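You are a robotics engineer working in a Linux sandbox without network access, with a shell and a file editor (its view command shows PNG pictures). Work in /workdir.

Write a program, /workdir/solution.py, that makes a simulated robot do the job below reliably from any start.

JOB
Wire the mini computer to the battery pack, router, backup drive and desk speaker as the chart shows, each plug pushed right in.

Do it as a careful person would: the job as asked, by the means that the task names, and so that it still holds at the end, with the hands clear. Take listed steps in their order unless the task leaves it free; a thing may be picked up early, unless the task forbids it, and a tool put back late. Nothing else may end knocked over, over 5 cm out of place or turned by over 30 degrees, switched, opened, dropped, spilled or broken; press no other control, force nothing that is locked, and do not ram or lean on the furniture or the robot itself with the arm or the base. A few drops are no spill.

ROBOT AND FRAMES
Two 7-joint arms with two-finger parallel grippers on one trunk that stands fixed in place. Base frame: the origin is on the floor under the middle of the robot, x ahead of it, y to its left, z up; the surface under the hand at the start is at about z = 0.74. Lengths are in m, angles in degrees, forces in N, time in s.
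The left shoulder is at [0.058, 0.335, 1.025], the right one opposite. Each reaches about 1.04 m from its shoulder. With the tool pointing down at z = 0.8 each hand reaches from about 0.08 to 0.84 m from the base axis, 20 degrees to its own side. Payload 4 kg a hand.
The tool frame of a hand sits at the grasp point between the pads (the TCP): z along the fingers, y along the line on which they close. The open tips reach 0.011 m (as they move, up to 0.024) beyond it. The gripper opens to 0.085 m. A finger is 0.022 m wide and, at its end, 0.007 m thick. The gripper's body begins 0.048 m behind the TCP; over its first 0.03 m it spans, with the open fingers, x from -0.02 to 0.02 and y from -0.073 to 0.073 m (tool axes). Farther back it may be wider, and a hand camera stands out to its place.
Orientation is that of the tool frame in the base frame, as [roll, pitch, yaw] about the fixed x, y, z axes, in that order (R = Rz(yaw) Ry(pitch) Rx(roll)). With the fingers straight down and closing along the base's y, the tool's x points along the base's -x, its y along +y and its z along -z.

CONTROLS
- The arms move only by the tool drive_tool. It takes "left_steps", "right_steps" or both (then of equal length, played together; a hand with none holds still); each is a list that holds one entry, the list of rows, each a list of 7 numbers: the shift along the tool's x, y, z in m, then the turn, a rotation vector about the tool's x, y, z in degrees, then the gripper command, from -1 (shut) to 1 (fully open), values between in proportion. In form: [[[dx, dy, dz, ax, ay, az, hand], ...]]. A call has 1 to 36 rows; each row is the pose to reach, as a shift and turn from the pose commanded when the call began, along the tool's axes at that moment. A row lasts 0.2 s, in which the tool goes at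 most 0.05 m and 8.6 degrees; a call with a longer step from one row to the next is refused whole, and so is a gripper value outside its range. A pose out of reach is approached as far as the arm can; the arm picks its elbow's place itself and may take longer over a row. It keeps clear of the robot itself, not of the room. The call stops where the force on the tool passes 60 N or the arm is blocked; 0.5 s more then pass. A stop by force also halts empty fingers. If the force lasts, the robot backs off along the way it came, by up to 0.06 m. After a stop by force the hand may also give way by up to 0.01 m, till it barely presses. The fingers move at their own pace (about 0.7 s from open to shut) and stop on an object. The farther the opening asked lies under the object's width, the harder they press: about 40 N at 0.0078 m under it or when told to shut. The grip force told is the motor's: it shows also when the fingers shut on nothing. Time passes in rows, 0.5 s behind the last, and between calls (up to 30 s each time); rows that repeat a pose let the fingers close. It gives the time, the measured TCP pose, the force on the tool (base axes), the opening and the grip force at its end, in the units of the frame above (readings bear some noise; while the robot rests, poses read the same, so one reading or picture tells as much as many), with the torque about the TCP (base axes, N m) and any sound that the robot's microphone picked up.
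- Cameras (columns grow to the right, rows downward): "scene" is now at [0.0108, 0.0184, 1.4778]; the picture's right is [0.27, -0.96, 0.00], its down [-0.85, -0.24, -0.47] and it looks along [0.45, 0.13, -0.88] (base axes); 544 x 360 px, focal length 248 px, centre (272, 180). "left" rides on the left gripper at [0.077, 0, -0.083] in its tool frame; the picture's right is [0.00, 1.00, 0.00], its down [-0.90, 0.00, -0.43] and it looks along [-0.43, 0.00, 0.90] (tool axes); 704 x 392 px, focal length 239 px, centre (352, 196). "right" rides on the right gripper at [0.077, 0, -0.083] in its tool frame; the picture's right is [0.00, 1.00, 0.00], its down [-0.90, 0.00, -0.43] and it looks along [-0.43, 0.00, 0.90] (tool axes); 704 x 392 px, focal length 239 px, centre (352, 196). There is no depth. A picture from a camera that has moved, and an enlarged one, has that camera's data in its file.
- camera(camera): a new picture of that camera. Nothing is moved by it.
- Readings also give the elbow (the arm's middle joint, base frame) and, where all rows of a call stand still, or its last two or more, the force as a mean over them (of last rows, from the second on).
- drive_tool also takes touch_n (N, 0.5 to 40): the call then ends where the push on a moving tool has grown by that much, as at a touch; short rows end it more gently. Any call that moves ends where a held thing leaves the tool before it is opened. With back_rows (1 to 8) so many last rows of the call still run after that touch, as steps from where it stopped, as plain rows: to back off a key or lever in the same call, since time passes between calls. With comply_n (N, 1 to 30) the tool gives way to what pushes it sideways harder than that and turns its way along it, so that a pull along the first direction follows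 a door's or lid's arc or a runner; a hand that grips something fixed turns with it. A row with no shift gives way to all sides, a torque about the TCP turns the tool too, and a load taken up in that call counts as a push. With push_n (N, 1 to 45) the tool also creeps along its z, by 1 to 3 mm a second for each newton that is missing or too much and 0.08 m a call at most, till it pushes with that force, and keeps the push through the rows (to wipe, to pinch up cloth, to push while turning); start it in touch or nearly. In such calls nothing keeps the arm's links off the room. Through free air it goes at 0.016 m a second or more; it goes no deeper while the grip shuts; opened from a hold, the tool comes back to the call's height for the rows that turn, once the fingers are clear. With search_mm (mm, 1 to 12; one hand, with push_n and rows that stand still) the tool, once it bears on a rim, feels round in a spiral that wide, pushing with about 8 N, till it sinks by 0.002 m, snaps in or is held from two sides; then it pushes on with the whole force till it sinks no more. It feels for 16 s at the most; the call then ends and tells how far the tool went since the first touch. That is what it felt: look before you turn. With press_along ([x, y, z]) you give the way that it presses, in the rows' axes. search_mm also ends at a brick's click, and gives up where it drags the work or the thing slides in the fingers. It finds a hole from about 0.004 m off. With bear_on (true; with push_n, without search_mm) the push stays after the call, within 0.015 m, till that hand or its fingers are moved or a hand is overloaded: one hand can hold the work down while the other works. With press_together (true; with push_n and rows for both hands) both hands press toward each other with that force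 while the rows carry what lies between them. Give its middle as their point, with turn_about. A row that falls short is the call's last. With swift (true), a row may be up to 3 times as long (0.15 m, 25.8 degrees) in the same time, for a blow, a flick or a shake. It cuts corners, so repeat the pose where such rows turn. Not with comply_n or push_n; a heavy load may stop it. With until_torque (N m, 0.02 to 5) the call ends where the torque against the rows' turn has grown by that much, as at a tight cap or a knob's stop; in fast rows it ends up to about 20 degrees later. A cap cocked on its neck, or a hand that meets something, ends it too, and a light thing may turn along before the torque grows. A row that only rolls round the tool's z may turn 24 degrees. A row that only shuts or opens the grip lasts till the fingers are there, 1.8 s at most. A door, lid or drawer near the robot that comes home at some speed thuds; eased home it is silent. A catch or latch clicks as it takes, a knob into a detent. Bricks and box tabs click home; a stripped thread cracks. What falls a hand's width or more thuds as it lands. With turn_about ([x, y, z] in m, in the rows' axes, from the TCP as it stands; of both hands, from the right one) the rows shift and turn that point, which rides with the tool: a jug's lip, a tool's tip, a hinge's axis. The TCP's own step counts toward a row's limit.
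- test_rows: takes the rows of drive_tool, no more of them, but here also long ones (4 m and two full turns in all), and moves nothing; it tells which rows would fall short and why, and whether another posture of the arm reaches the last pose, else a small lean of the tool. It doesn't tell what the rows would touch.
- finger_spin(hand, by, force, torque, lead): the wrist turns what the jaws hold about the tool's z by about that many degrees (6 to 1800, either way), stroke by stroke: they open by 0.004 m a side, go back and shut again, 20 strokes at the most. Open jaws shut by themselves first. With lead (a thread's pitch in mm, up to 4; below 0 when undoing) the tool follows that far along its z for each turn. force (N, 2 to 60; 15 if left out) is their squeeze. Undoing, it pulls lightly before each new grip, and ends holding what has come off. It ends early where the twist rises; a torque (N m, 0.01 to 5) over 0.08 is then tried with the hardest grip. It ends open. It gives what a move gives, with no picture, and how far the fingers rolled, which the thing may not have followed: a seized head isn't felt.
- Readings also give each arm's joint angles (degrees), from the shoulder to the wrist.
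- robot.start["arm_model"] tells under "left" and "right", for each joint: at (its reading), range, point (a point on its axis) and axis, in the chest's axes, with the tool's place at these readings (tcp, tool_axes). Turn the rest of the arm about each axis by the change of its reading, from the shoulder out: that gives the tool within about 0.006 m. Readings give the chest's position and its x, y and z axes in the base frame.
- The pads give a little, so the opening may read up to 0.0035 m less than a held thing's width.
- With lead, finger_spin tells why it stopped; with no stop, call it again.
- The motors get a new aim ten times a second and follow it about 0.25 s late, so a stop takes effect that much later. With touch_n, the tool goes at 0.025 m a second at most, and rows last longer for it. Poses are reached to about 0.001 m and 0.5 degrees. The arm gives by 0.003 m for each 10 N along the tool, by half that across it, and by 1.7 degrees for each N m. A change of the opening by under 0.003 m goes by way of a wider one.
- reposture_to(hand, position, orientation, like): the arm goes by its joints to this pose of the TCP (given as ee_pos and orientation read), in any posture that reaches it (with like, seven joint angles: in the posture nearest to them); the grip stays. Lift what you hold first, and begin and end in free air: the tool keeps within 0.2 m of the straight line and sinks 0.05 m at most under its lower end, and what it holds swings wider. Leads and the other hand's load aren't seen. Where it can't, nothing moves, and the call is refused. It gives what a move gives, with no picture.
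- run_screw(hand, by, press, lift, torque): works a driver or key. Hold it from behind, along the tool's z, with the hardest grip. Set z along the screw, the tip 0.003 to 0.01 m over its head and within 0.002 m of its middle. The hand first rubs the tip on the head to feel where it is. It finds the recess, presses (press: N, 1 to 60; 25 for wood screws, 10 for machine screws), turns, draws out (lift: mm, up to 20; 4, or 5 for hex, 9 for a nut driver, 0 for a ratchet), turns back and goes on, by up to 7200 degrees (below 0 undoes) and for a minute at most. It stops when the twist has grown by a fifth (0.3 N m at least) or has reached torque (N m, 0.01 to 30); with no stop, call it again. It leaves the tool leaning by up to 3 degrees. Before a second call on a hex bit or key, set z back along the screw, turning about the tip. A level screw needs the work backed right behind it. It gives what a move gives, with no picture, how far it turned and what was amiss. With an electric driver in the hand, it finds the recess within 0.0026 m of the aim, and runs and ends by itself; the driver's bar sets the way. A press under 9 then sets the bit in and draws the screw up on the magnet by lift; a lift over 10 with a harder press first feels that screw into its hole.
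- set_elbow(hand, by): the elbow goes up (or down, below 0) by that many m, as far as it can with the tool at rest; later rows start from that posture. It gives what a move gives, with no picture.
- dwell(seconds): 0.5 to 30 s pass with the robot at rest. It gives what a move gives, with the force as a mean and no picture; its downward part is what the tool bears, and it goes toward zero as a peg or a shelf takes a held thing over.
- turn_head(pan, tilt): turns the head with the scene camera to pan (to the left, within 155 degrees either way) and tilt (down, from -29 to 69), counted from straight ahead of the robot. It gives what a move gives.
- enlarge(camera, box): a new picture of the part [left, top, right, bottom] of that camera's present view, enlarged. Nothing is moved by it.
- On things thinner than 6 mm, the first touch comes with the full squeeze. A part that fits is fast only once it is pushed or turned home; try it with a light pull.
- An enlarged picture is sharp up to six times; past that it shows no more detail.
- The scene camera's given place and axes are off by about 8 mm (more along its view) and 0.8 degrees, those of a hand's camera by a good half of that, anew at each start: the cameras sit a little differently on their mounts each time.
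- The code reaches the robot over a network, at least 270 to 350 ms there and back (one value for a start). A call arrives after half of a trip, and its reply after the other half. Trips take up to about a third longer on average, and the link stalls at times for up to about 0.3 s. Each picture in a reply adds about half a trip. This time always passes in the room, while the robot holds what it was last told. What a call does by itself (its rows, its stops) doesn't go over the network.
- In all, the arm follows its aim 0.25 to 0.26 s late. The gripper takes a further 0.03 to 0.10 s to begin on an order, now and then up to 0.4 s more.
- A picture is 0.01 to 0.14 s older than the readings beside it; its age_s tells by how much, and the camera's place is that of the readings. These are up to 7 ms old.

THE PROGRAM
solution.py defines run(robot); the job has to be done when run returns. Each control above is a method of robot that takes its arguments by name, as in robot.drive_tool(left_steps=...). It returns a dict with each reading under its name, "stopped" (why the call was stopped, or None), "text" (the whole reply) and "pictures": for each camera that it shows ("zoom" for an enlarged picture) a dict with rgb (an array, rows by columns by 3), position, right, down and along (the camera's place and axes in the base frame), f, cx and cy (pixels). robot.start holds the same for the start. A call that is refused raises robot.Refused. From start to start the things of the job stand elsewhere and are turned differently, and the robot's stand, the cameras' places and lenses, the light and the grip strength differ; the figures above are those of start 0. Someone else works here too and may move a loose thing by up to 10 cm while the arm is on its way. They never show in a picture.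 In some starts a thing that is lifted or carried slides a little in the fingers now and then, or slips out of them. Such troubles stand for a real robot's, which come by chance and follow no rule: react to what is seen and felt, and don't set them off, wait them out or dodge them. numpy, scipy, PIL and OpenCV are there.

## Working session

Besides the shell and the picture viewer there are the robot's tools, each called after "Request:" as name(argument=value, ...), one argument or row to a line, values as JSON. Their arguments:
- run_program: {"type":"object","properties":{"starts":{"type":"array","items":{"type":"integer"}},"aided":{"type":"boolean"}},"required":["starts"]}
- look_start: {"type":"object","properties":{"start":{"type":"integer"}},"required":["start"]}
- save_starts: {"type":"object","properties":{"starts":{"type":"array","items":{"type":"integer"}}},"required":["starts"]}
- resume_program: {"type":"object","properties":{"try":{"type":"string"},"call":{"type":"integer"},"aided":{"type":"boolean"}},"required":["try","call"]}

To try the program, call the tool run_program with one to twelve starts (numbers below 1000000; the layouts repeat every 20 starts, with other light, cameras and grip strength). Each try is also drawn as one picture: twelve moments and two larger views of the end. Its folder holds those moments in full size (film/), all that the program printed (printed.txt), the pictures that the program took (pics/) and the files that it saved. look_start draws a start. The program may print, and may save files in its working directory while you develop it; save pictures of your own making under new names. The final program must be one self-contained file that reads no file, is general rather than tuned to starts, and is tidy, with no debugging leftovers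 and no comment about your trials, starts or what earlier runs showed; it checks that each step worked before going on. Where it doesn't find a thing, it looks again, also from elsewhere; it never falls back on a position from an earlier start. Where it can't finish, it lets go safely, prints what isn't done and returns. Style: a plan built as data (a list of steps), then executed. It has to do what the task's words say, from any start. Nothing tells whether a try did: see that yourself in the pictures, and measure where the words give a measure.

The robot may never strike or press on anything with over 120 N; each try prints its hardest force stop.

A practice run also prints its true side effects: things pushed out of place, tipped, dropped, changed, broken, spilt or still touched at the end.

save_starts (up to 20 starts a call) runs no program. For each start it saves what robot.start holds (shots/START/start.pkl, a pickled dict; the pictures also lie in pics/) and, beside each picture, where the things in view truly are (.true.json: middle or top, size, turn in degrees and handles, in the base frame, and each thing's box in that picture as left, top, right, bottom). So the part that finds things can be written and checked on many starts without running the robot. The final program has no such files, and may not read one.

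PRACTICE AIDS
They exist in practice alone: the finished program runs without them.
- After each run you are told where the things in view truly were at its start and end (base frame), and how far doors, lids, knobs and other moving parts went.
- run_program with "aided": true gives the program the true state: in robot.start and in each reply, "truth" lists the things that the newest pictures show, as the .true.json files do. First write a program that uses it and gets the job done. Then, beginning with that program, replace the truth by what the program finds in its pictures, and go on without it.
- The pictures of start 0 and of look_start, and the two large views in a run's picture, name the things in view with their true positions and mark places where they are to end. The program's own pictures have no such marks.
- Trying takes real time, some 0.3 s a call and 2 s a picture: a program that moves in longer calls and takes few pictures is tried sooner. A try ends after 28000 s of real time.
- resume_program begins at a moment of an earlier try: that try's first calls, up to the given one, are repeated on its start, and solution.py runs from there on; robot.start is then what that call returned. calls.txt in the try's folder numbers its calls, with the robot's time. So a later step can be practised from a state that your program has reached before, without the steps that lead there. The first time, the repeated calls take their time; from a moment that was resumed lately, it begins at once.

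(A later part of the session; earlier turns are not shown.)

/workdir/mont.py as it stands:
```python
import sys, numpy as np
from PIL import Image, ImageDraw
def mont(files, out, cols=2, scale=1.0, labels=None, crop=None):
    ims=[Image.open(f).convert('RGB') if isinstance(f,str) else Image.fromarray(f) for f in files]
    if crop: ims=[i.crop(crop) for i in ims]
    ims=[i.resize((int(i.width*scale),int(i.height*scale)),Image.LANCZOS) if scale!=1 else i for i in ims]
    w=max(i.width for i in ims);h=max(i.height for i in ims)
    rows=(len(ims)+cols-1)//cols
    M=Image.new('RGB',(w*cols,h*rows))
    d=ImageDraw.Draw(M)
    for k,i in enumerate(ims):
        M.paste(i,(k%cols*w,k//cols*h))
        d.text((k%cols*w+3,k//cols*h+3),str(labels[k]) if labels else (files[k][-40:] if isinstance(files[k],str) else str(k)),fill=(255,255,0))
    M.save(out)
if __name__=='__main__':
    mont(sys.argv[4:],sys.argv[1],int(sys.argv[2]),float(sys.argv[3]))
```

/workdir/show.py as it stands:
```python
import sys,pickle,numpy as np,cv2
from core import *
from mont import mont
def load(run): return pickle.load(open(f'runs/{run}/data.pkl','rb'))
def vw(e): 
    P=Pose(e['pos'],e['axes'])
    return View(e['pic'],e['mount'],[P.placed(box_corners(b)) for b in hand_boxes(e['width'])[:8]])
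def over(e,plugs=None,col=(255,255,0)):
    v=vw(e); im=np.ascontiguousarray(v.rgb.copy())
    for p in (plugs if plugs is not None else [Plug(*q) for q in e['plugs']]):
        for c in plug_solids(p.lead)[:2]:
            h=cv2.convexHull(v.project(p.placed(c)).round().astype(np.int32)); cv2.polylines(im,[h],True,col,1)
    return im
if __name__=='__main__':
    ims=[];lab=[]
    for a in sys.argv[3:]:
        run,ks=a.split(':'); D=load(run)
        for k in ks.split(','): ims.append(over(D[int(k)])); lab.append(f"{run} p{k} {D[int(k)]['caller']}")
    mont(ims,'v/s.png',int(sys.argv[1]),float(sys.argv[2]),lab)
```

Request:
run_program(
  starts=[238,246,248,252,255,257,266,241,243,251,259,260],
  aided=true,
)

```text
start 238: the program ran to its end; ended at 681 s after 325 calls; force stops 0; side effects: none; picture: runs/030_start238/film.png
truly, at the start (base frame, m): power lead middle [0.333, 0.268, 0.742]; power plug middle [0.456, 0.226, 0.746], turned -127.0 degrees; power plug middle [0.409, 0.162, 0.746], turned -127.0 degrees; network lead middle [0.385, 0.062, 0.743]; network plug middle [0.511, 0.099, 0.746], turned -91.0 degrees; network plug middle [0.509, 0.019, 0.746], turned -91.0 degrees; data lead middle [0.356, -0.14, 0.742]; data plug middle [0.464, -0.068, 0.745], turned -74.0 degrees; data plug middle [0.486, -0.145, 0.745], turned -74.0 degrees; audio lead middle [0.282, -0.318, 0.742]; audio plug middle [0.402, -0.261, 0.745], turned -82.0 degrees; audio plug middle [0.413, -0.34, 0.745], turned -82.0 degrees; router middle [0.635, 0.136, 0.805], turned -85.0 degrees; battery pack middle [0.63, 0.279, 0.797], turned -86.0 degrees; backup drive middle [0.643, -0.248, 0.81], turned -99.0 degrees; desk speaker middle [0.628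, -0.392, 0.815], turned -86.0 degrees
truly, at the end (base frame, m): power lead middle [0.44, 0.13, 0.76]; power plug middle [0.557, 0.25, 0.78], turned -86.0 degrees; power plug middle [0.544, 0.015, 0.78], turned -87.0 degrees; network lead middle [0.438, 0.048, 0.759]; network plug middle [0.571, 0.101, 0.78], turned -84.0 degrees; network plug middle [0.548, -0.025, 0.78], turned -87.0 degrees; data lead middle [0.441, -0.152, 0.759]; data plug middle [0.549, -0.065, 0.78], turned -86.0 degrees; data plug middle [0.568, -0.237, 0.78], turned -99.0 degrees; audio lead middle [0.452, -0.255, 0.761]; audio plug middle [0.554, -0.105, 0.78], turned -86.0 degrees; audio plug middle [0.555, -0.397, 0.78], turned -86.0 degrees; desk calendar middle [0.587, -0.645, 0.85], turned -90.0 degrees; note pack middle [0.442, -0.6, 0.785], turned -90.0 degrees; basket divider middle [0.527, -0.645, 0.788], turned 0.0 degrees; tab pack middle [0.442, -0.7, 0.785], turned -90.0 degrees
Done: all four leads are plugged in at both ends.

start 246: the program ran to its end; ended at 753 s after 361 calls; force stops 0; side effects: none; picture: runs/030_start246/film.png
truly, at the start (base frame, m): power lead middle [0.285, 0.135, 0.742]; power plug middle [0.402, 0.191, 0.746], turned -82.0 degrees; power plug middle [0.413, 0.112, 0.746], turned -82.0 degrees; network lead middle [0.37, 0.051, 0.743]; network plug middle [0.504, 0.08, 0.746], turned -103.0 degrees; network plug middle [0.486, 0.002, 0.746], turned -103.0 degrees; data lead middle [0.377, -0.091, 0.742]; data plug middle [0.497, -0.04, 0.745], turned -85.0 degrees; data plug middle [0.504, -0.12, 0.745], turned -85.0 degrees; audio lead middle [0.295, -0.343, 0.742]; audio plug middle [0.408, -0.275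, 0.745], turned -77.0 degrees; audio plug middle [0.427, -0.353, 0.745], turned -77.0 degrees; router middle [0.625, 0.122, 0.805], turned -79.0 degrees; wiring chart middle [0.78, -0.072, 1.033], turned -91.0 degrees; backup drive middle [0.62, -0.273, 0.81], turned -96.0 degrees; battery pack middle [0.627, 0.274, 0.797], turned -96.0 degrees
truly, at the end (base frame, m): power lead middle [0.453, 0.131, 0.759]; power plug middle [0.55, 0.257, 0.78], turned -96.0 degrees; power plug middle [0.573, 0.01, 0.78], turned -91.0 degrees; network lead middle [0.452, 0.008, 0.758]; network plug middle [0.572, 0.081, 0.78], turned -77.0 degrees; network plug middle [0.575, -0.03, 0.78], turned -90.0 degrees; data lead middle [0.444, -0.158, 0.759]; data plug middle [0.573, -0.07, 0.78], turned -90.0 degrees; data plug middle [0.546, -0.265, 0.78], turned -96.0 degrees; audio lead middle [0.46, -0.244, 0.763]; audio plug middle [0.575, -0.11, 0.78], turned -89.0 degrees; audio plug middle [0.56, -0.386, 0.78], turned -94.0 degrees; desk calendar middle [0.587, -0.645, 0.85], turned -90.0 degrees; note pack middle [0.442, -0.6, 0.785], turned -90.0 degrees; basket divider middle [0.527, -0.645, 0.788], turned 0.0 degrees; tab pack middle [0.442, -0.7, 0.785], turned -90.0 degrees
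Done: all four leads are plugged in at both ends.

start 248: the program ran to its end; ended at 800 s after 398 calls; force stops 0; side effects: none; picture: runs/030_start248/film.png
truly, at the start (base frame, m): power lead middle [0.461, 0.38, 0.741]; power plug middle [0.587, 0.347, 0.746], turned -123.0 degrees; power plug middle [0.543, 0.28, 0.746], turned -123.0 degrees; network lead middle [0.363, 0.088, 0.743]; network plug middle [0.495, 0.087, 0.746], turned -108.0 degrees; network plug middle [0.471, 0.011, 0.746], turned -108.0 degrees; data lead middle [0.391, -0.106, 0.742]; data plug middle [0.506, -0.046, 0.745], turned -80.0 degrees; data plug middle [0.519, -0.125, 0.745], turned -80.0 degrees; audio lead middle [0.349, -0.285, 0.742]; audio plug middle [0.468, -0.228, 0.745], turned -82.0 degrees; audio plug middle [0.479, -0.306, 0.745], turned -82.0 degrees; router middle [0.684, 0.19, 0.805], turned -84.0 degrees; battery pack middle [0.691, 0.319, 0.797], turned -90.0 degrees; mini computer middle [0.677, -0.019, 0.779], turned -95.0 degrees; wiring chart middle [0.833, -0.023, 1.033], turned -91.0 degrees
truly, at the end (base frame, m): power lead middle [0.5, 0.185, 0.759]; power plug middle [0.616, 0.294, 0.78], turned -90.0 degrees; power plug middle [0.61, 0.067, 0.78], turned -95.0 degrees; network lead middle [0.492, 0.091, 0.759]; network plug middle [0.622, 0.154, 0.779], turned -83.0 degrees; network plug middle [0.607, 0.027, 0.78], turned -95.0 degrees; data lead middle [0.489, -0.093, 0.758]; data plug middle [0.603, -0.012, 0.779], turned -94.0 degrees; data plug middle [0.606, -0.201, 0.78], turned -109.0 degrees; audio lead middle [0.501, -0.191, 0.76]; audio plug middle [0.602, -0.053, 0.779], turned -94.0 degrees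; audio plug middle [0.609, -0.339, 0.78], turned -98.0 degrees; note pack middle [0.492, -0.55, 0.785], turned -90.0 degrees; desk calendar middle [0.637, -0.595, 0.85], turned -90.0 degrees; basket divider middle [0.577, -0.595, 0.788], turned 0.0 degrees; tab pack middle [0.492, -0.65, 0.785], turned -90.0 degrees
wire network - the left arm was stopped: stopped in row 6 (left hand): the held thing left the tool; the commanded pose is now the measured one
Done: all four leads are plugged in at both ends.

start 252: the program ran to its end; ended at 873 s after 435 calls; force stops 0; side effects: none; picture: runs/030_start252/film.png
truly, at the start (base frame, m): power lead middle [0.381, 0.209, 0.742]; power plug middle [0.503, 0.252, 0.746], turned -89.0 degrees; power plug middle [0.505, 0.172, 0.746], turned -89.0 degrees; network lead middle [0.373, -0.021, 0.743]; network plug middle [0.501, 0.009, 0.746], turned -94.0 degrees; network plug middle [0.496, -0.071, 0.746], turned -94.0 degrees; data lead middle [0.358, -0.128, 0.742]; data plug middle [0.488, -0.123, 0.745], turned -106.0 degrees; data plug middle [0.466, -0.2, 0.745], turned -106.0 degrees; audio lead middle [0.262, -0.299, 0.74]; audio plug middle [0.376, -0.233, 0.745], turned -78.0 degrees; audio plug middle [0.393, -0.311, 0.745], turned -78.0 degrees; backup drive middle [0.633, -0.272, 0.81], turned -99.0 degrees; desk speaker middle [0.634, -0.385, 0.815], turned -88.0 degrees; router middle [0.625, 0.117, 0.805], turned -95.0 degrees; wiring chart middle [0.781, -0.07, 1.033], turned -90.0 degrees
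truly, at the end (base frame, m): power lead middle [0.46, 0.126, 0.758]; power plug middle [0.572, 0.239, 0.78], turned -88.0 degrees; power plug middle [0.572, 0.011, 0.779], turned -92.0 degrees; network lead middle [0.452, 0.035, 0.759]; network plug middle [0.573, 0.09, 0.78], turned -92.0 degrees; network plug middle [0.574, -0.03, 0.78], turned -90.0 degrees; data lead middle [0.45, -0.154, 0.759]; data plug middle [0.573, -0.07, 0.78], turned -90.0 degrees; data plug middle [0.559, -0.259, 0.78], turned -100.0 degrees; audio lead middle [0.463, -0.248, 0.762]; audio plug middle [0.575, -0.11, 0.78], turned -89.0 degrees; audio plug middle [0.562, -0.387, 0.78], turned -88.0 degrees; desk calendar middle [0.587, -0.645, 0.85], turned -90.0 degrees; note pack middle [0.442, -0.6, 0.785], turned -90.0 degrees; basket divider middle [0.527, -0.645, 0.788], turned 0.0 degrees; tab pack middle [0.442, -0.7, 0.785], turned -90.0 degrees
wire network - the fingers came down on something
Done: all four leads are plugged in at both ends.

start 255: the program ran to its end; ended at 700 s after 349 calls; force stops 0; side effects: none; picture: runs/030_start255/film.png
truly, at the start (base frame, m): power lead middle [0.294, 0.314, 0.742]; power plug middle [0.413, 0.369, 0.746], turned -83.0 degrees; power plug middle [0.422, 0.289, 0.746], turned -83.0 degrees; network lead middle [0.344, 0.133, 0.743]; network plug middle [0.467, 0.181, 0.746], turned -86.0 degrees; network plug middle [0.472, 0.101, 0.746], turned -86.0 degrees; data lead middle [0.323, -0.046, 0.742]; data plug middle [0.41, 0.051, 0.745], turned -60.0 degrees; data plug middle [0.45, -0.018, 0.745], turned -60.0 degrees; audio lead middle [0.334, -0.341, 0.742]; audio plug middle [0.429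, -0.249, 0.745], turned -64.0 degrees; audio plug middle [0.465, -0.321, 0.745], turned -64.0 degrees; backup drive middle [0.567, -0.133, 0.81], turned -86.0 degrees; router middle [0.572, 0.222, 0.805], turned -90.0 degrees; battery pack middle [0.594, 0.359, 0.797], turned -93.0 degrees; wiring chart middle [0.731, 0.03, 1.033], turned -90.0 degrees
truly, at the end (base frame, m): power lead middle [0.403, 0.231, 0.76]; power plug middle [0.518, 0.338, 0.78], turned -93.0 degrees; power plug middle [0.515, 0.118, 0.78], turned -92.0 degrees; network lead middle [0.397, 0.145, 0.759]; network plug middle [0.522, 0.192, 0.78], turned -87.0 degrees; network plug middle [0.516, 0.078, 0.78], turned -91.0 degrees; data lead middle [0.386, -0.045, 0.758]; data plug middle [0.513, 0.038, 0.779], turned -90.0 degrees; data plug middle [0.492, -0.138, 0.78], turned -86.0 degrees; audio lead middle [0.408, -0.133, 0.763]; audio plug middle [0.516, -0.003, 0.78], turned -90.0 degrees; audio plug middle [0.521, -0.262, 0.78], turned -92.0 degrees; desk calendar middle [0.537, -0.545, 0.85], turned -90.0 degrees; basket divider middle [0.477, -0.545, 0.788], turned 0.0 degrees; note pack middle [0.392, -0.5, 0.785], turned -90.0 degrees; tab pack middle [0.392, -0.6, 0.785], turned -90.0 degrees
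Done: all four leads are plugged in at both ends.

start 257: the program ran to its end; ended at 697 s after 330 calls; force stops 0; side effects: none; picture: runs/030_start257/film.png
truly, at the start (base frame, m): power lead middle [0.367, 0.188, 0.742]; power plug middle [0.464, 0.276, 0.746], turned -64.0 degrees; power plug middle [0.496, 0.203, 0.746], turned -71.0 degrees; network lead middle [0.351, 0.074, 0.743]; network plug middle [0.471, 0.11, 0.746], turned -91.0 degrees; network plug middle [0.482, 0.036, 0.746], turned -96.0 degrees; data lead middle [0.376, -0.133, 0.742]; data plug middle [0.467, -0.04, 0.745], turned -62.0 degrees; data plug middle [0.504, -0.111, 0.745], turned -62.0 degrees; audio lead middle [0.295, -0.348, 0.742]; audio plug middle [0.406, -0.276, 0.745], turned -74.0 degrees; audio plug middle [0.427, -0.352, 0.745], turned -74.0 degrees; backup drive middle [0.637, -0.272, 0.81], turned -96.0 degrees; desk speaker middle [0.624, -0.39, 0.815], turned -82.0 degrees; router middle [0.633, 0.138, 0.805], turned -87.0 degrees; battery pack middle [0.632, 0.264, 0.797], turned -89.0 degrees
truly, at the end (base frame, m): power lead middle [0.445, 0.126, 0.761]; power plug middle [0.558, 0.238, 0.78], turned -89.0 degrees; power plug middle [0.558, 0.013, 0.78], turned -94.0 degrees; network lead middle [0.444, 0.056, 0.759]; network plug middle [0.572, 0.105, 0.78], turned -85.0 degrees; network plug middle [0.557, -0.027, 0.78], turned -94.0 degrees; data lead middle [0.442, -0.162, 0.759]; data plug middle [0.552, -0.067, 0.78], turned -94.0 degrees; data plug middle [0.563, -0.265, 0.78], turned -96.0 degrees; audio lead middle [0.452, -0.256, 0.761]; audio plug middle [0.552, -0.107, 0.78], turned -93.0 degrees; audio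 plug middle [0.552, -0.4, 0.78], turned -82.0 degrees; desk calendar middle [0.587, -0.645, 0.85], turned -90.0 degrees; note pack middle [0.442, -0.6, 0.785], turned -90.0 degrees; basket divider middle [0.527, -0.645, 0.788], turned 0.0 degrees; tab pack middle [0.442, -0.7, 0.785], turned -90.0 degrees
Done: all four leads are plugged in at both ends.

start 266: the program ran to its end; ended at 728 s after 358 calls; force stops 0; side effects: none; picture: runs/030_start266/film.png
truly, at the start (base frame, m): power lead middle [0.285, 0.135, 0.742]; power plug middle [0.402, 0.191, 0.746], turned -82.0 degrees; power plug middle [0.412, 0.113, 0.746], turned -82.0 degrees; network lead middle [0.37, 0.051, 0.743]; network plug middle [0.504, 0.08, 0.746], turned -103.0 degrees; network plug middle [0.486, 0.002, 0.746], turned -103.0 degrees; data lead middle [0.377, -0.091, 0.742]; data plug middle [0.497, -0.04, 0.745], turned -85.0 degrees; data plug middle [0.504, -0.12, 0.745], turned -85.0 degrees; audio lead middle [0.295, -0.343, 0.742]; audio plug middle [0.408, -0.275, 0.745], turned -77.0 degrees; audio plug middle [0.427, -0.353, 0.745], turned -77.0 degrees; router middle [0.625, 0.123, 0.805], turned -79.0 degrees; backup drive middle [0.62, -0.272, 0.81], turned -96.0 degrees; desk speaker middle [0.633, -0.392, 0.815], turned -95.0 degrees; battery pack middle [0.627, 0.274, 0.797], turned -96.0 degrees
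truly, at the end (base frame, m): power lead middle [0.453, 0.132, 0.76]; power plug middle [0.55, 0.257, 0.78], turned -96.0 degrees; power plug middle [0.573, 0.01, 0.78], turned -90.0 degrees; network lead middle [0.452, 0.011, 0.758]; network plug middle [0.572, 0.083, 0.78], turned -78.0 degrees; network plug middle [0.575, -0.03, 0.78], turned -90.0 degrees; data lead middle [0.444, -0.158, 0.759]; data plug middle [0.573, -0.07, 0.78], turned -90.0 degrees; data plug middle [0.546, -0.265, 0.78], turned -96.0 degrees; audio lead middle [0.46, -0.244, 0.763]; audio plug middle [0.574, -0.11, 0.78], turned -89.0 degrees; audio plug middle [0.561, -0.386, 0.78], turned -95.0 degrees; desk calendar middle [0.587, -0.645, 0.85], turned -90.0 degrees; note pack middle [0.442, -0.6, 0.785], turned -90.0 degrees; basket divider middle [0.527, -0.645, 0.788], turned 0.0 degrees; tab pack middle [0.442, -0.7, 0.785], turned -90.0 degrees
Done: all four leads are plugged in at both ends.

start 241: the program ran to its end; ended at 646 s after 311 calls; force stops 0; side effects: none; picture: runs/030_start241/film.png
truly, at the start (base frame, m): power lead middle [0.369, 0.274, 0.742]; power plug middle [0.498, 0.292, 0.746], turned -100.0 degrees; power plug middle [0.485, 0.213, 0.746], turned -100.0 degrees; network lead middle [0.332, 0.088, 0.743]; network plug middle [0.46, 0.121, 0.746], turned -93.0 degrees; network plug middle [0.456, 0.042, 0.746], turned -93.0 degrees; data lead middle [0.393, -0.029, 0.742]; data plug middle [0.523, -0.034, 0.745], turned -110.0 degrees; data plug middle [0.496, -0.109, 0.745], turned -110.0 degrees; audio lead middle [0.382, -0.352, 0.742]; audio plug middle [0.507, -0.309, 0.745], turned -89.0 degrees; audio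 plug middle [0.509, -0.389, 0.745], turned -89.0 degrees; backup drive middle [0.628, -0.206, 0.81], turned -86.0 degrees; desk speaker middle [0.632, -0.357, 0.815], turned -83.0 degrees; router middle [0.634, 0.163, 0.805], turned -87.0 degrees; wiring chart middle [0.781, -0.02, 1.033], turned -90.0 degrees
truly, at the end (base frame, m): power lead middle [0.452, 0.166, 0.76]; power plug middle [0.562, 0.285, 0.78], turned -90.0 degrees; power plug middle [0.566, 0.051, 0.78], turned -91.0 degrees; network lead middle [0.448, 0.082, 0.759]; network plug middle [0.571, 0.131, 0.78], turned -86.0 degrees; network plug middle [0.569, 0.01, 0.78], turned -90.0 degrees; data lead middle [0.443, -0.117, 0.758]; data plug middle [0.567, -0.03, 0.78], turned -89.0 degrees; data plug middle [0.553, -0.211, 0.78], turned -87.0 degrees; audio lead middle [0.464, -0.22, 0.763]; audio plug middle [0.568, -0.069, 0.78], turned -90.0 degrees; audio plug middle [0.56, -0.366, 0.78], turned -83.0 degrees; desk calendar middle [0.587, -0.595, 0.85], turned -90.0 degrees; note pack middle [0.442, -0.55, 0.785], turned -90.0 degrees; basket divider middle [0.527, -0.595, 0.788], turned 0.0 degrees; tab pack middle [0.442, -0.65, 0.785], turned -90.0 degrees
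Done: all four leads are plugged in at both ends.

start 243: the program ran to its end; ended at 704 s after 339 calls; force stops 0; side effects: none; picture: runs/030_start243/film.png
truly, at the start (base frame, m): power lead middle [0.294, 0.109, 0.742]; power plug middle [0.413, 0.161, 0.746], turned -84.0 degrees; power plug middle [0.421, 0.081, 0.746], turned -84.0 degrees; network lead middle [0.336, -0.095, 0.743]; network plug middle [0.454, -0.036, 0.746], turned -81.0 degrees; network plug middle [0.466, -0.115, 0.746], turned -81.0 degrees; data lead middle [0.294, -0.218, 0.742]; data plug middle [0.418, -0.179, 0.745], turned -91.0 degrees; data plug middle [0.417, -0.259, 0.745], turned -91.0 degrees; audio lead middle [0.322, -0.463, 0.742]; audio plug middle [0.441, -0.405, 0.745], turned -82.0 degrees; audio plug middle [0.453, -0.485, 0.745], turned -82.0 degrees; backup drive middle [0.586, -0.301, 0.81], turned -102.0 degrees; wiring chart middle [0.731, -0.12, 1.033], turned -90.0 degrees; desk speaker middle [0.59, -0.419, 0.815], turned -88.0 degrees; router middle [0.577, 0.078, 0.805], turned -89.0 degrees
truly, at the end (base frame, m): power lead middle [0.387, 0.074, 0.759]; power plug middle [0.499, 0.189, 0.78], turned -85.0 degrees; power plug middle [0.5, -0.035, 0.78], turned -89.0 degrees; network lead middle [0.384, -0.018, 0.759]; network plug middle [0.509, 0.047, 0.78], turned -88.0 degrees; network plug middle [0.503, -0.075, 0.78], turned -88.0 degrees; data lead middle [0.389, -0.199, 0.759]; data plug middle [0.503, -0.115, 0.78], turned -87.0 degrees; data plug middle [0.511, -0.286, 0.78], turned -102.0 degrees; audio lead middle [0.404, -0.293, 0.761]; audio plug middle [0.506, -0.155, 0.78], turned -88.0 degrees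; audio plug middle [0.518, -0.421, 0.78], turned -88.0 degrees; desk calendar middle [0.537, -0.695, 0.85], turned -90.0 degrees; note pack middle [0.392, -0.65, 0.785], turned -90.0 degrees; basket divider middle [0.477, -0.695, 0.788], turned 0.0 degrees; desk speaker middle [0.59, -0.419, 0.815], turned -88.0 degrees
Done: all four leads are plugged in at both ends.

start 251: the program ran to its end; ended at 676 s after 323 calls; force stops 0; side effects: none; picture: runs/030_start251/film.png
truly, at the start (base frame, m): power lead middle [0.304, 0.31, 0.742]; power plug middle [0.432, 0.336, 0.746], turned -96.0 degrees; power plug middle [0.423, 0.257, 0.746], turned -96.0 degrees; network lead middle [0.332, 0.129, 0.743]; network plug middle [0.451, 0.186, 0.746], turned -82.0 degrees; network plug middle [0.462, 0.107, 0.746], turned -82.0 degrees; data lead middle [0.328, -0.048, 0.742]; data plug middle [0.457, -0.069, 0.745], turned -118.0 degrees; data plug middle [0.42, -0.14, 0.745], turned -118.0 degrees; audio lead middle [0.314, -0.318, 0.742]; audio plug middle [0.422, -0.242, 0.745], turned -73.0 degrees; audio plug middle [0.446, -0.319, 0.745], turned -73.0 degrees; backup drive middle [0.578, -0.198, 0.81], turned -92.0 degrees; router middle [0.585, 0.192, 0.805], turned -91.0 degrees; desk speaker middle [0.576, -0.357, 0.815], turned -99.0 degrees; wiring chart middle [0.739, -0.019, 1.033], turned -90.0 degrees
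truly, at the end (base frame, m): power lead middle [0.403, 0.169, 0.76]; power plug middle [0.522, 0.3, 0.779], turned -90.0 degrees; power plug middle [0.5, 0.062, 0.78], turned -85.0 degrees; network lead middle [0.4, 0.123, 0.759]; network plug middle [0.524, 0.165, 0.78], turned -90.0 degrees; network plug middle [0.506, 0.022, 0.78], turned -85.0 degrees; data lead middle [0.388, -0.106, 0.759]; data plug middle [0.507, -0.017, 0.78], turned -85.0 degrees; data plug middle [0.503, -0.196, 0.78], turned -92.0 degrees; audio lead middle [0.403, -0.199, 0.762]; audio plug middle [0.512, -0.057, 0.78], turned -85.0 degrees; audio plug middle [0.504, -0.346, 0.78], turned -98.0 degrees; desk calendar middle [0.537, -0.595, 0.85], turned -90.0 degrees; note pack middle [0.392, -0.55, 0.785], turned -90.0 degrees; basket divider middle [0.477, -0.595, 0.788], turned 0.0 degrees; desk speaker middle [0.576, -0.357, 0.815], turned -99.0 degrees
Done: all four leads are plugged in at both ends.

start 259: the program ran to its end; ended at 685 s after 341 calls; force stops 0; side effects: none; picture: runs/030_start259/film.png
truly, at the start (base frame, m): power lead middle [0.293, 0.239, 0.742]; power plug middle [0.427, 0.306, 0.746], turned -71.0 degrees; power plug middle [0.401, 0.214, 0.746], turned -79.0 degrees; network lead middle [0.328, 0.116, 0.743]; network plug middle [0.443, 0.163, 0.746], turned -83.0 degrees; network plug middle [0.462, 0.095, 0.746], turned -90.0 degrees; data lead middle [0.339, -0.028, 0.742]; data plug middle [0.469, -0.026, 0.745], turned -107.0 degrees; data plug middle [0.446, -0.102, 0.745], turned -107.0 degrees; audio lead middle [0.22, -0.169, 0.742]; audio plug middle [0.352, -0.163, 0.745], turned -105.0 degrees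; audio plug middle [0.331, -0.24, 0.746], turned -105.0 degrees; backup drive middle [0.58, -0.165, 0.81], turned -93.0 degrees; desk speaker middle [0.591, -0.285, 0.815], turned -89.0 degrees; router middle [0.597, 0.235, 0.805], turned -90.0 degrees; battery pack middle [0.575, 0.364, 0.797], turned -90.0 degrees
truly, at the end (base frame, m): power lead middle [0.389, 0.229, 0.758]; power plug middle [0.5, 0.338, 0.779], turned -89.0 degrees; power plug middle [0.506, 0.118, 0.779], turned -93.0 degrees; network lead middle [0.393, 0.143, 0.759]; network plug middle [0.524, 0.208, 0.78], turned -90.0 degrees; network plug middle [0.507, 0.078, 0.78], turned -92.0 degrees; data lead middle [0.388, -0.058, 0.759]; data plug middle [0.503, 0.037, 0.78], turned -90.0 degrees; data plug middle [0.504, -0.161, 0.78], turned -94.0 degrees; audio lead middle [0.408, -0.147, 0.761]; audio plug middle [0.504, -0.002, 0.779], turned -92.0 degrees; audio plug middle [0.519, -0.286, 0.78], turned -89.0 degrees; desk calendar middle [0.537, -0.545, 0.85], turned -90.0 degrees; basket divider middle [0.477, -0.545, 0.788], turned 0.0 degrees; note pack middle [0.392, -0.5, 0.785], turned -90.0 degrees; tab pack middle [0.392, -0.6, 0.785], turned -90.0 degrees
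Done: all four leads are plugged in at both ends.

start 260: the program ran to its end; ended at 764 s after 371 calls; force stops 0; side effects: none; picture: runs/030_start260/film.png
truly, at the start (base frame, m): power lead middle [0.385, 0.35, 0.742]; power plug middle [0.509, 0.308, 0.746], turned -127.0 degrees; power plug middle [0.461, 0.244, 0.746], turned -127.0 degrees; network lead middle [0.401, 0.009, 0.743]; network plug middle [0.522, 0.062, 0.746], turned -84.0 degrees; network plug middle [0.53, -0.018, 0.746], turned -84.0 degrees; data lead middle [0.335, -0.034, 0.743]; data plug middle [0.45, 0.028, 0.745], turned -80.0 degrees; data plug middle [0.464, -0.051, 0.745], turned -80.0 degrees; audio lead middle [0.364, -0.2, 0.742]; audio plug middle [0.495, -0.184, 0.745], turned -101.0 degrees; audio plug middle [0.48, -0.263, 0.745], turned -101.0 degrees; backup drive middle [0.631, -0.226, 0.81], turned -104.0 degrees; desk speaker middle [0.64, -0.358, 0.815], turned -83.0 degrees; router middle [0.641, 0.171, 0.805], turned -93.0 degrees; note pack middle [0.442, -0.55, 0.785], turned -90.0 degrees
truly, at the end (base frame, m): power lead middle [0.451, 0.166, 0.76]; power plug middle [0.567, 0.283, 0.78], turned -82.0 degrees; power plug middle [0.559, 0.054, 0.78], turned -89.0 degrees; network lead middle [0.444, 0.075, 0.758]; network plug middle [0.57, 0.147, 0.78], turned -92.0 degrees; network plug middle [0.561, 0.014, 0.78], turned -88.0 degrees; data lead middle [0.443, -0.108, 0.759]; data plug middle [0.561, -0.026, 0.78], turned -88.0 degrees; data plug middle [0.559, -0.208, 0.78], turned -104.0 degrees; audio lead middle [0.467, -0.221, 0.762]; audio plug middle [0.565, -0.066, 0.78], turned -88.0 degrees; audio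 plug middle [0.569, -0.366, 0.78], turned -83.0 degrees; desk calendar middle [0.587, -0.595, 0.85], turned -90.0 degrees; note pack middle [0.442, -0.55, 0.785], turned -90.0 degrees; basket divider middle [0.527, -0.595, 0.788], turned 0.0 degrees; tab pack middle [0.442, -0.65, 0.785], turned -90.0 degrees
Done: all four leads are plugged in at both ends.
```

```bash
cd /workdir; python3 brief.py 030 2>&1 | cut -c1-230; grep -n -B14 -A22 "PRINT wire" runs/030_start248/log.txt | grep -v seatfit | cut -c1-220
```

```text
== 030_start238 680s 325 calls cal ['19 0.0549', '20 0.0731'] loc>=0.77 inhand sh>=0.82 dx<=1.2 dp<=1.9 seat sh>=0.97 dx -1.2..1.4 ey -0.1 slides 1
   true last8: along -2.3..0.0 side<=1.2 yaw<=3 tilt<=1 Done: 
== 030_start241 646s 311 calls cal ['17 0.0203', '20 0.0316'] loc>=0.74 inhand sh>=0.81 dx<=1.0 dp<=1.4 seat sh>=0.97 dx -1.2..0.9 ey -0.7 slides 0
   true last8: along -2.1..0.4 side<=1.0 yaw<=3 tilt<=1 Done: 
== 030_start243 704s 339 calls cal ['20 0.0307', '20 0.0667'] loc>=0.76 inhand sh>=0.61 dx<=1.9 dp<=1.6 seat sh>=0.98 dx -1.8..1.4 ey 0.1 slides 1
   true last8: along -3.0..1.0 side<=1.0 yaw<=2 tilt<=0 Done: 
== 030_start246 753s 361 calls cal ['20 0.0631', '20 0.0678'] loc>=0.76 inhand sh>=0.68 dx<=2.0 dp<=2.5 seat sh>=0.97 dx -0.6..1.5 ey -0.1 slides 2
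   true last8: along -1.2..1.0 side<=1.1 yaw<=3 tilt<=1 Done: 
== 030_start248 800s 398 calls cal ['20 0.0605', '20 0.0607'] loc>=0.74 inhand sh>=0.76 dx<=2.6 dp<=1.9 seat sh>=0.98 dx -0.9..1.0 ey -0.3 slides 3
   true last8: along -2.2..1.3 side<=1.1 yaw<=2 tilt<=2 Done: 
   c119 p31 !! stopped in row 6 (left hand): the held thing left the tool; the commanded pose is now the measured one
   c119 p31 PRINT wire network - the left arm was stopped: stopped in row 6 (left hand): the held thing left the tool; the commanded pose is now the measured one
== 030_start251 675s 323 calls cal ['19 0.0466', '20 0.0653'] loc>=0.75 inhand sh>=0.64 dx<=1.2 dp<=1.3 seat sh>=0.98 dx -0.3..1.2 ey -0.6 slides 0
   true last8: along -1.5..0.3 side<=1.0 yaw<=3 tilt<=2 Done: 
== 030_start252 873s 435 calls cal ['20 0.0583', '20 0.0751'] loc>=0.74 inhand sh>=0.81 dx<=1.3 dp<=1.6 seat sh>=0.95 dx -1.6..0.8 ey -0.7 slides 8
   true last8: along -2.9..1.0 side<=1.9 yaw<=5 tilt<=2 Done: 
   c193 p43 PRINT wire network - the fingers came down on something
   c283 p54 PUSH True n=16 F=19 [-2.9 -0.2 -0.5] [-0.6  1.2 -0.5]-0 [ 1.6  0.4 -0.4]-0 [ 3.5  0.4 -0.3]1 [ 7.1  0.1 -0.3]3 [ 8.8 -0.8  0.1]4 [11.8 -1.9  0. ]6 [15.3 -3.1  0. ]5 [19.9
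== 030_start255 700s 349 calls cal ['19 0.0564', '20 0.0644'] loc>=0.76 inhand sh>=0.76 dx<=1.1 dp<=2.1 seat sh>=0.97 dx -1.6..1.3 ey 0.4 slides 1
   true last8: along -2.0..1.7 side<=1.8 yaw<=4 tilt<=2 Done: 
== 030_start257 697s 330 calls cal ['20 0.156', '20 0.0561'] loc>=0.77 inhand sh>=0.63 dx<=1.5 dp<=4.5 seat sh>=0.97 dx -0.4..1.1 ey -0.1 slides 1
   true last8: along -1.7..0.6 side<=0.8 yaw<=2 tilt<=1 Done: 
== 030_start259 685s 341 calls cal ['19 0.0767', '20 0.0961'] loc>=0.76 inhand sh>=0.74 dx<=1.2 dp<=4.9 seat sh>=0.99 dx -1.5..0.6 ey 0.6 slides 2
   true last8: along -2.6..1.0 side<=1.0 yaw<=2 tilt<=2 Done: 
   c230 p56 can't take
== 030_start260 763s 371 calls cal ['20 0.103', '20 0.0541'] loc>=0.78 inhand sh>=0.78 dx<=0.6 dp<=1.1 seat sh>=0.99 dx -1.0..1.3 ey -1.1 slides 3
   true last8: along -2.1..1.6 side<=0.7 yaw<=1 tilt<=1 Done: 
== 030_start266 727s 358 calls cal ['20 0.0594', '19 0.041'] loc>=0.71 inhand sh>=0.72 dx<=1.7 dp<=1.6 seat sh>=0.99 dx -0.9..1.0 ey 0.8 slides 2
   true last8: along -1.7..0.8 side<=0.8 yaw<=3 tilt<=1 Done: 
62-[108 270s p28] aim True [ 0.4 -0.1  0. ]
63-[108 270s p28] EXAMINE mini computer NET False
64-[110 274s p29] spotted network [(0.99, ([493.,  88.]), -17), (0.96, ([469.,  12.]), -18), (0.35, ([435., 101.]), 173), (0.29, ([364.,  44.]), 164)]
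65-[112 277s p30] spotted network [(0.96, ([468.,  12.]), -18), (0.3, ([393.,  35.]), 165)]
66-[112 277s p30] down spare 28.9 at [468.1  12.  746.5] yaw -17.5 pitch 0.0 TRUE-est [ 1.  -0.1 -0.5] yaw -0.5 tilt 90
67-[115 281s p31] spotted network [(0.94, ([468.,  12.]), -17)]
68-[115 281s p31] close at [468.2  12.1 746.5] yaw -17.4 pitch 0.0 TRUE-est [ 1.  -0.2 -0.5] yaw -0.6 tilt 90
72-[118 288s p31] gripped 15.5 [-0.   0.3 -0. ]
73-[119 293s p31] !! stopped in row 6 (left hand): the held thing left the tool; the commanded pose is now the measured one
74:[119 293s p31] PRINT wire network - the left arm was stopped: stopped in row 6 (left hand): the held thing left the tool; the commanded pose is now the measured one
75-[127 308s p32] located router 0.904 (622.8 183.9 6.3)
78-[127 308s p32] aim True [0.4 0.2 0. ]
79-[127 308s p32] EXAMINE router LAN False
80-[129 312s p33] located mini computer 0.761 (615.6 -13.2 -4.4)
83-[129 312s p33] aim True [ 0.3 -0.1  0. ]
84-[129 312s p33] EXAMINE mini computer NET False
85-[131 316s p34] spotted network [(0.99, ([493.,  89.]), -17), (0.96, ([477.,  15.]), -17), (0.34, ([432., 102.]), 172), (0.31, ([379.,  50.]), 148)]
86-[133 319s p35] spotted network [(0.97, ([477.,  15.]), -17), (0.3, ([400.,  37.]), 166)]
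87-[133 319s p35] down spare 30.0 at [476.5  15.2 746.5] yaw -16.7 pitch 0.0 TRUE-est [ 0.7 -0.5 -0.5] yaw -0.3 tilt 90
88-[133 319s p35] SLIDE by 15  back 17 spare 30.0 shift [-20.  10.   0.] to spare 39.5
89-[140 330s p35] gripped 14.8 [-0.2 -0.5 -0.1]
90-[147 342s p36] spotted network [(0.99, ([493.,  89.]), -17), (0.98, ([457.,  26.]), -16), (0.35, ([434., 101.]), 173), (0.33, ([385.,  51.]), 156)]
91-[149 344s p37] spotted network [(0.99, ([492.,  88.]), -18), (0.44, ([446.,  28.]), -176), (0.32, ([435., 101.]), 173)]
92-[149 344s p37] down spare -6.5 at [492.3  88.5 746.5] yaw -17.6 pitch 0.0 TRUE-est [ 1.  -0.6 -0.5] yaw -0.4 tilt 90
93-[149 344s p37] SLIDE by 4.5  back 55 spare 9.5 shift [-10. -20.   0.] to spare 15.4
94-[155 355s p37] gripped 3.2 [-0.1  0.2  0.1]
95-[162 366s p38] spotted network [(0.98, ([484.,  69.]), -17), (0.98, ([457.,  26.]), -15), (0.32, ([380.,  51.]), 156), (0.3, ([383., 117.]), 142), (0.28, ([382.,  47.]), 166)]
96-[164 369s p39] spotted network [(0.99, ([456.,  27.]), -15), (0.98, ([484.,  69.]), -17), (0.35, ([393.,  48.]), 158), (0.29, ([421.,  83.]), 173)]
```

```bash
cd /workdir && grep -n -B30 -A45 "PRINT wire" runs/030_start252/log.txt | grep -v seatfit | cut -c1-220
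```

```text
79-[136 314s p33] aim True [0.2 0.1 0. ]
80-[136 314s p33] EXAMINE router LAN False
81-[138 318s p34] located mini computer 0.76 (587.0 -69.7 0.1)
84-[138 318s p34] EXAMINE mini computer NET True at [573.4 -29.7 780. ] yaw 0.1 pitch 0.0 TRUE-est [-1.4 -0.3  0. ] yaw -0.1 tilt 90
85-[138 318s p34] TRUEGAP mini computer NET [-1.5  0.   0. ] 0 0
86-[140 322s p35] spotted network [(0.95, ([501.,  11.]), -9), (0.51, ([562., -35.]), 4), (0.35, ([346., -63.]), 168), (0.33, ([424., -73.]), -4), (0.32, ([356., -72.]), -178), (0.31, ([382., -82.]), -153)]
87-[142 326s p36] spotted network [(0.95, ([501.,  10.]), -9), (0.39, ([493., -41.]), -162), (0.34, ([559., -44.]), -20), (0.34, ([443.,  25.]), 160), (0.31, ([504., -33.]), 171)]
88-[142 326s p36] down spare -14.7 at [501.3  10.3 746.5] yaw -9.2 pitch 0.0 TRUE-est [-1.3 -0.2 -0.5] yaw 0.2 tilt 90
89-[142 326s p36] SLIDE by 4.5  back 55 spare 2.6 shift [-40. -10.   0.] to spare 11.3
90-[148 337s p36] gripped 3.2 [0.3 0.9 0.2]
91-[155 349s p37] spotted network [(0.95, ([485.,  15.]), -7), (0.5, ([562., -35.]), 4), (0.36, ([338., -74.]), 172), (0.34, ([356., -84.]), -177), (0.33, ([414., -83.]), -2), (0.32, ([370., -91.]), -158)]
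92-[157 352s p38] spotted network [(0.94, ([485.,  15.]), -7), (0.35, ([427.,  15.]), -176), (0.33, ([541., -30.]), 21), (0.31, ([494., -36.]), 173)]
93-[157 352s p38] down spare -14.3 at [485.   14.7 746.5] yaw -7.1 pitch 0.0 TRUE-est [-0.9 -0.6 -0.5] yaw 0.1 tilt 90
94-[157 352s p38] SLIDE by 4.5  back 55 spare 9.7 shift [-30. -20.   0.] to spare 19.7
95-[164 365s p38] gripped 3.3 [-0.1  0.2  0.1]
96-[171 377s p39] spotted network [(0.99, ([483.,  17.]), -4), (0.5, ([562., -35.]), 4), (0.36, ([345., -82.]), 173), (0.35, ([414., -89.]), 0), (0.34, ([357., -89.]), -175), (0.33, ([389., -92.]), -20)]
97-[173 380s p40] spotted network [(0.95, ([483.,  17.]), -4), (0.35, ([540., -43.]), -8), (0.31, ([494., -36.]), 173), (0.3, ([407.,  18.]), -178)]
98-[173 380s p40] down spare -14.3 at [482.9  17.3 746.5] yaw -3.5 pitch 0.0 TRUE-est [-0.9 -0.3 -0.5] yaw -0.5 tilt 90
99-[173 380s p40] SLIDE by 4.5  back 55 spare 10.7 shift [-60. -20.   0.] to spare 34.3
100-[180 392s p40] gripped 3.3 [-0.6 -0.3 -0. ]
101-[187 405s p41] spotted network [(0.89, ([456.,  41.]), 12), (0.48, ([561., -34.]), 6), (0.36, ([403., -96.]), -3), (0.35, ([ 387., -102.]), -25), (0.34, ([359., -98.]), -172), (0.31, ([460., -54.]), -167)]
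102-[189 408s p42] spotted network [(0.87, ([456.,  41.]), 12), (0.33, ([388.,  28.]), -175)]
103-[189 408s p42] down spare -16.2 at [456.4  41.3 746.5] yaw 12.4 pitch 0.0 TRUE-est [-0.3  0.4 -0.5] yaw 0.6 tilt 90
104-[191 412s p43] spotted network [(0.91, ([457.,  42.]), 13)]
105-[191 412s p43] close at [456.8  41.5 746.5] yaw 12.7 pitch 0.0 TRUE-est [-0.7  0.2 -0.5] yaw 0.3 tilt 90
109:[193 418s p43] PRINT wire network - the fingers came down on something
110-[198 428s p44] located router 0.905 (565.0 123.8 -5.8)
113-[198 428s p44] aim True [0.2 0.1 0. ]
114-[198 428s p44] EXAMINE router LAN False
115-[200 432s p45] spotted network [(0.92, ([459.,  38.]), 10), (0.52, ([563., -36.]), 3), (0.37, ([403., -96.]), -3), (0.37, ([ 386., -102.]), -26), (0.34, ([353., -98.]), -167), (0.31, ([437., -85.]), 8)]
116-[202 436s p46] spotted network [(0.88, ([460.,  38.]), 10), (0.3, ([382.,  19.]), -164)]
117-[202 436s p46] down spare -17.1 at [459.7  38.  746.5] yaw 10.1 pitch 0.0 TRUE-est [-0.7 -0.2 -0.5] yaw 0.9 tilt 90
118-[202 436s p46] SLIDE by 4.5  back 55 spare 10.3 shift [-30. -20.   0.] to spare 10.4
119-[208 446s p46] gripped 3.1 [ 0.8 -0.1 -0. ]
120-[215 458s p47] spotted network [(0.98, ([440.,  45.]), 13), (0.5, ([561., -35.]), 4), (0.35, ([350., -97.]), -170), (0.34, ([405., -95.]), -3), (0.34, ([ 384., -100.]), -22), (0.31, ([459., -52.]), -169)]
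121-[217 461s p48] spotted network [(0.99, ([440.,  45.]), 13), (0.32, ([373.,  32.]), -173)]
122-[217 461s p48] down spare -9.4 at [440.3  45.  746.5] yaw 12.7 pitch 0.0 TRUE-est [-1.3 -0.2 -0.5] yaw 0.3 tilt 90
123-[217 461s p48] SLIDE by 4.5  back 55 spare 23.6 shift [-20. -30.   0.] to spare 23.8
124-[223 472s p48] gripped 3.2 [0.7 0.3 0.2]
125-[230 484s p49] spotted network [(0.97, ([441.,  48.]), 17), (0.51, ([562., -35.]), 4), (0.35, ([400., -95.]), -3), (0.35, ([ 380., -100.]), -21), (0.35, ([348., -98.]), -169), (0.3, ([461., -52.]), -170)]
126-[232 487s p50] spotted network [(0.98, ([441.,  48.]), 17), (0.33, ([381.,  33.]), -171)]
127-[232 487s p50] down spare -8.7 at [440.8  47.6 746.5] yaw 16.5 pitch 0.0 TRUE-est [-0.8  0.  -0.5] yaw -0.5 tilt 90
128-[232 487s p50] SLIDE by 4.5  back 55 spare 25.5 shift [-30. -40.   0.] to spare 36.6
129-[241 502s p50] gripped 3.2 [-1.2  0.1  0.2]
130-[248 514s p51] spotted network [(0.96, ([437.,  46.]), 19), (0.5, ([562., -35.]), 5), (0.35, ([401., -96.]), -3), (0.35, ([351., -98.]), -169), (0.34, ([ 381., -100.]), -22), (0.3, ([462., -51.]), -169)]
131-[250 517s p52] spotted network [(0.97, ([436.,  46.]), 19), (0.38, ([395.,  32.]), -163)]
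132-[250 517s p52] down spare -8.2 at [436.4  45.6 746.5] yaw 19.4 pitch 0.0 TRUE-est [-1.3  0.2 -0.5] yaw -0.4 tilt 90
133-[252 521s p53] spotted network [(0.81, ([438.,  46.]), 19)]
134-[252 521s p53] close at [437.8  46.1 746.5] yaw 19.4 pitch 0.0 TRUE-est [-2.8  0.2 -0.5] yaw -0.4 tilt 90
138-[258 532s p53] gripped 15.1 [-1.  -0.1  0.1]
139-[258 532s p53] SLIDE by 15  back 17 spare -8.2 shift [-20. -20.   0.] to spare 14.9
140-[262 545s p54] inhand share 0.97 dx -1.2 dpitch 0.1 at [514.2 103.1 780.4] yaw -5.5 pitch 0.0 TRUE-est [-1.2 -0.   0.6] yaw 0.5 tilt 90
141-[262 545s p54] aim True [-0.3  0.3  0. ]
142-[283 578s p54] PUSH True n=16 F=19 [-2.9 -0.2 -0.5] [-0.6  1.2 -0.5]-0 [ 1.6  0.4 -0.4]-0 [ 3.5  0.4 -0.3]1 [ 7.1  0.1 -0.3]3 [ 8.8 -0.8  0.1]4 [11.8 -1.9  0. ]6 [15.3 -3.1  0. ]5 [19.9 -3.4  0. ]5 [22.1 -4.   0. ]5 
143-[288 584s p55] located router 0.907 (585.7 115.3 2.6)
146-[288 584s p55] EXAMINE router LAN True at [573.4  88.7 780. ] yaw 2.6 pitch 0.0 TRUE-est [-2.3  1.3  0. ] yaw -4.6 tilt 90
147-[288 584s p55] TRUEGAP router LAN [-2.9  1.9  0. ] -5 0
148-[291 593s p56] located backup drive 0.916 (574.1 -260.1 -9.2)
151-[291 593s p56] aim True [ 0.1 -0.2  0. ]
152-[291 593s p56] EXAMINE backup drive USB False
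153-[293 596s p57] located mini computer 0.776 (587.1 -68.0 0.1)
```

```bash
cd /workdir && python3 show.py 3 0.75 030_start252:36,38,40,42,43,46,48,50,52,53,54,55; sed -n 55,80p runs/030_start252/log.txt | grep -v seatfit | cut -c1-220; grep "PUSH" runs/030_start252/log.txt | sed -n 4p
```

```text
[103 256s p27] aim True [0.2 0.1 0. ]
[103 256s p27] EXAMINE router LAN False
[105 260s p28] located mini computer 0.743 (586.8 -69.6 0.0)
[105 260s p28] aim True [ 0.3 -0.1  0. ]
[105 260s p28] EXAMINE mini computer NET False
[107 264s p29] spotted network [(0.97, ([500.,  10.]), -4), (0.97, ([494., -70.]), -4), (0.38, ([347., -60.]), 171), (0.34, ([436.,   9.]), -174)]
[109 268s p30] spotted network [(0.97, ([494., -70.]), -4), (0.34, ([436., -71.]), -174)]
[109 268s p30] down spare 18.5 at [494.4 -70.3 746.5] yaw -4.4 pitch 0.0 TRUE-est [-0.4 -0.6 -0.5] yaw 0.4 tilt 90
[112 272s p31] spotted network [(0.98, ([495., -71.]), -4)]
[112 272s p31] close at [494.5 -70.5 746.5] yaw -4.3 pitch 0.0 TRUE-est [-0.5 -0.4 -0.5] yaw 0.3 tilt 90
[116 280s p31] gripped 14.9 [ 0.  -1.2 -0. ]
[119 288s p32] inhand share 0.95 dx -0.1 dpitch -0.2 at [538.7 -29.5 779.6] yaw 0.5 pitch -0.1 TRUE-est [-0.7 -0.5  0.4] yaw 0.5 tilt 90
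[119 288s p32] aim True [ 0. -0.  0.]
[131 306s p32] PUSH True n=7 F=10 [-2.3 -0.7 -0.8] [0.  0.2 0.9]0 [2.  0.1 0.5]0 [ 3.5 -0.3  0.3]2 [ 6.8 -0.1  0.3]4 [ 8.1 -0.1  0.3]6 [ 9.3 -0.3  0.5]10 [13.5 -0.2  0.6]9
[136 314s p33] located router 0.904 (564.7 123.9 -5.8)
[136 314s p33] aim True [0.2 0.1 0. ]
[136 314s p33] EXAMINE router LAN False
[283 578s p54] PUSH True n=16 F=19 [-2.9 -0.2 -0.5] [-0.6  1.2 -0.5]-0 [ 1.6  0.4 -0.4]-0 [ 3.5  0.4 -0.3]1 [ 7.1  0.1 -0.3]3 [ 8.8 -0.8  0.1]4 [11.8 -1.9  0. ]6 [15.3 -3.1  0. ]5 [19.9 -3.4  0. ]5 [22.1 -4.   0. ]5 [26.1 -4.8  0. ]5 [28.8 -5.1 -0.2]6 [33.1 -5.3  0.1]5 [35.1 -5.2  0.2]7 [35.4 -5.1  0.3]12 [37.5 -5.2  0.4]15 [38.8 -5.4  0.4]19
```

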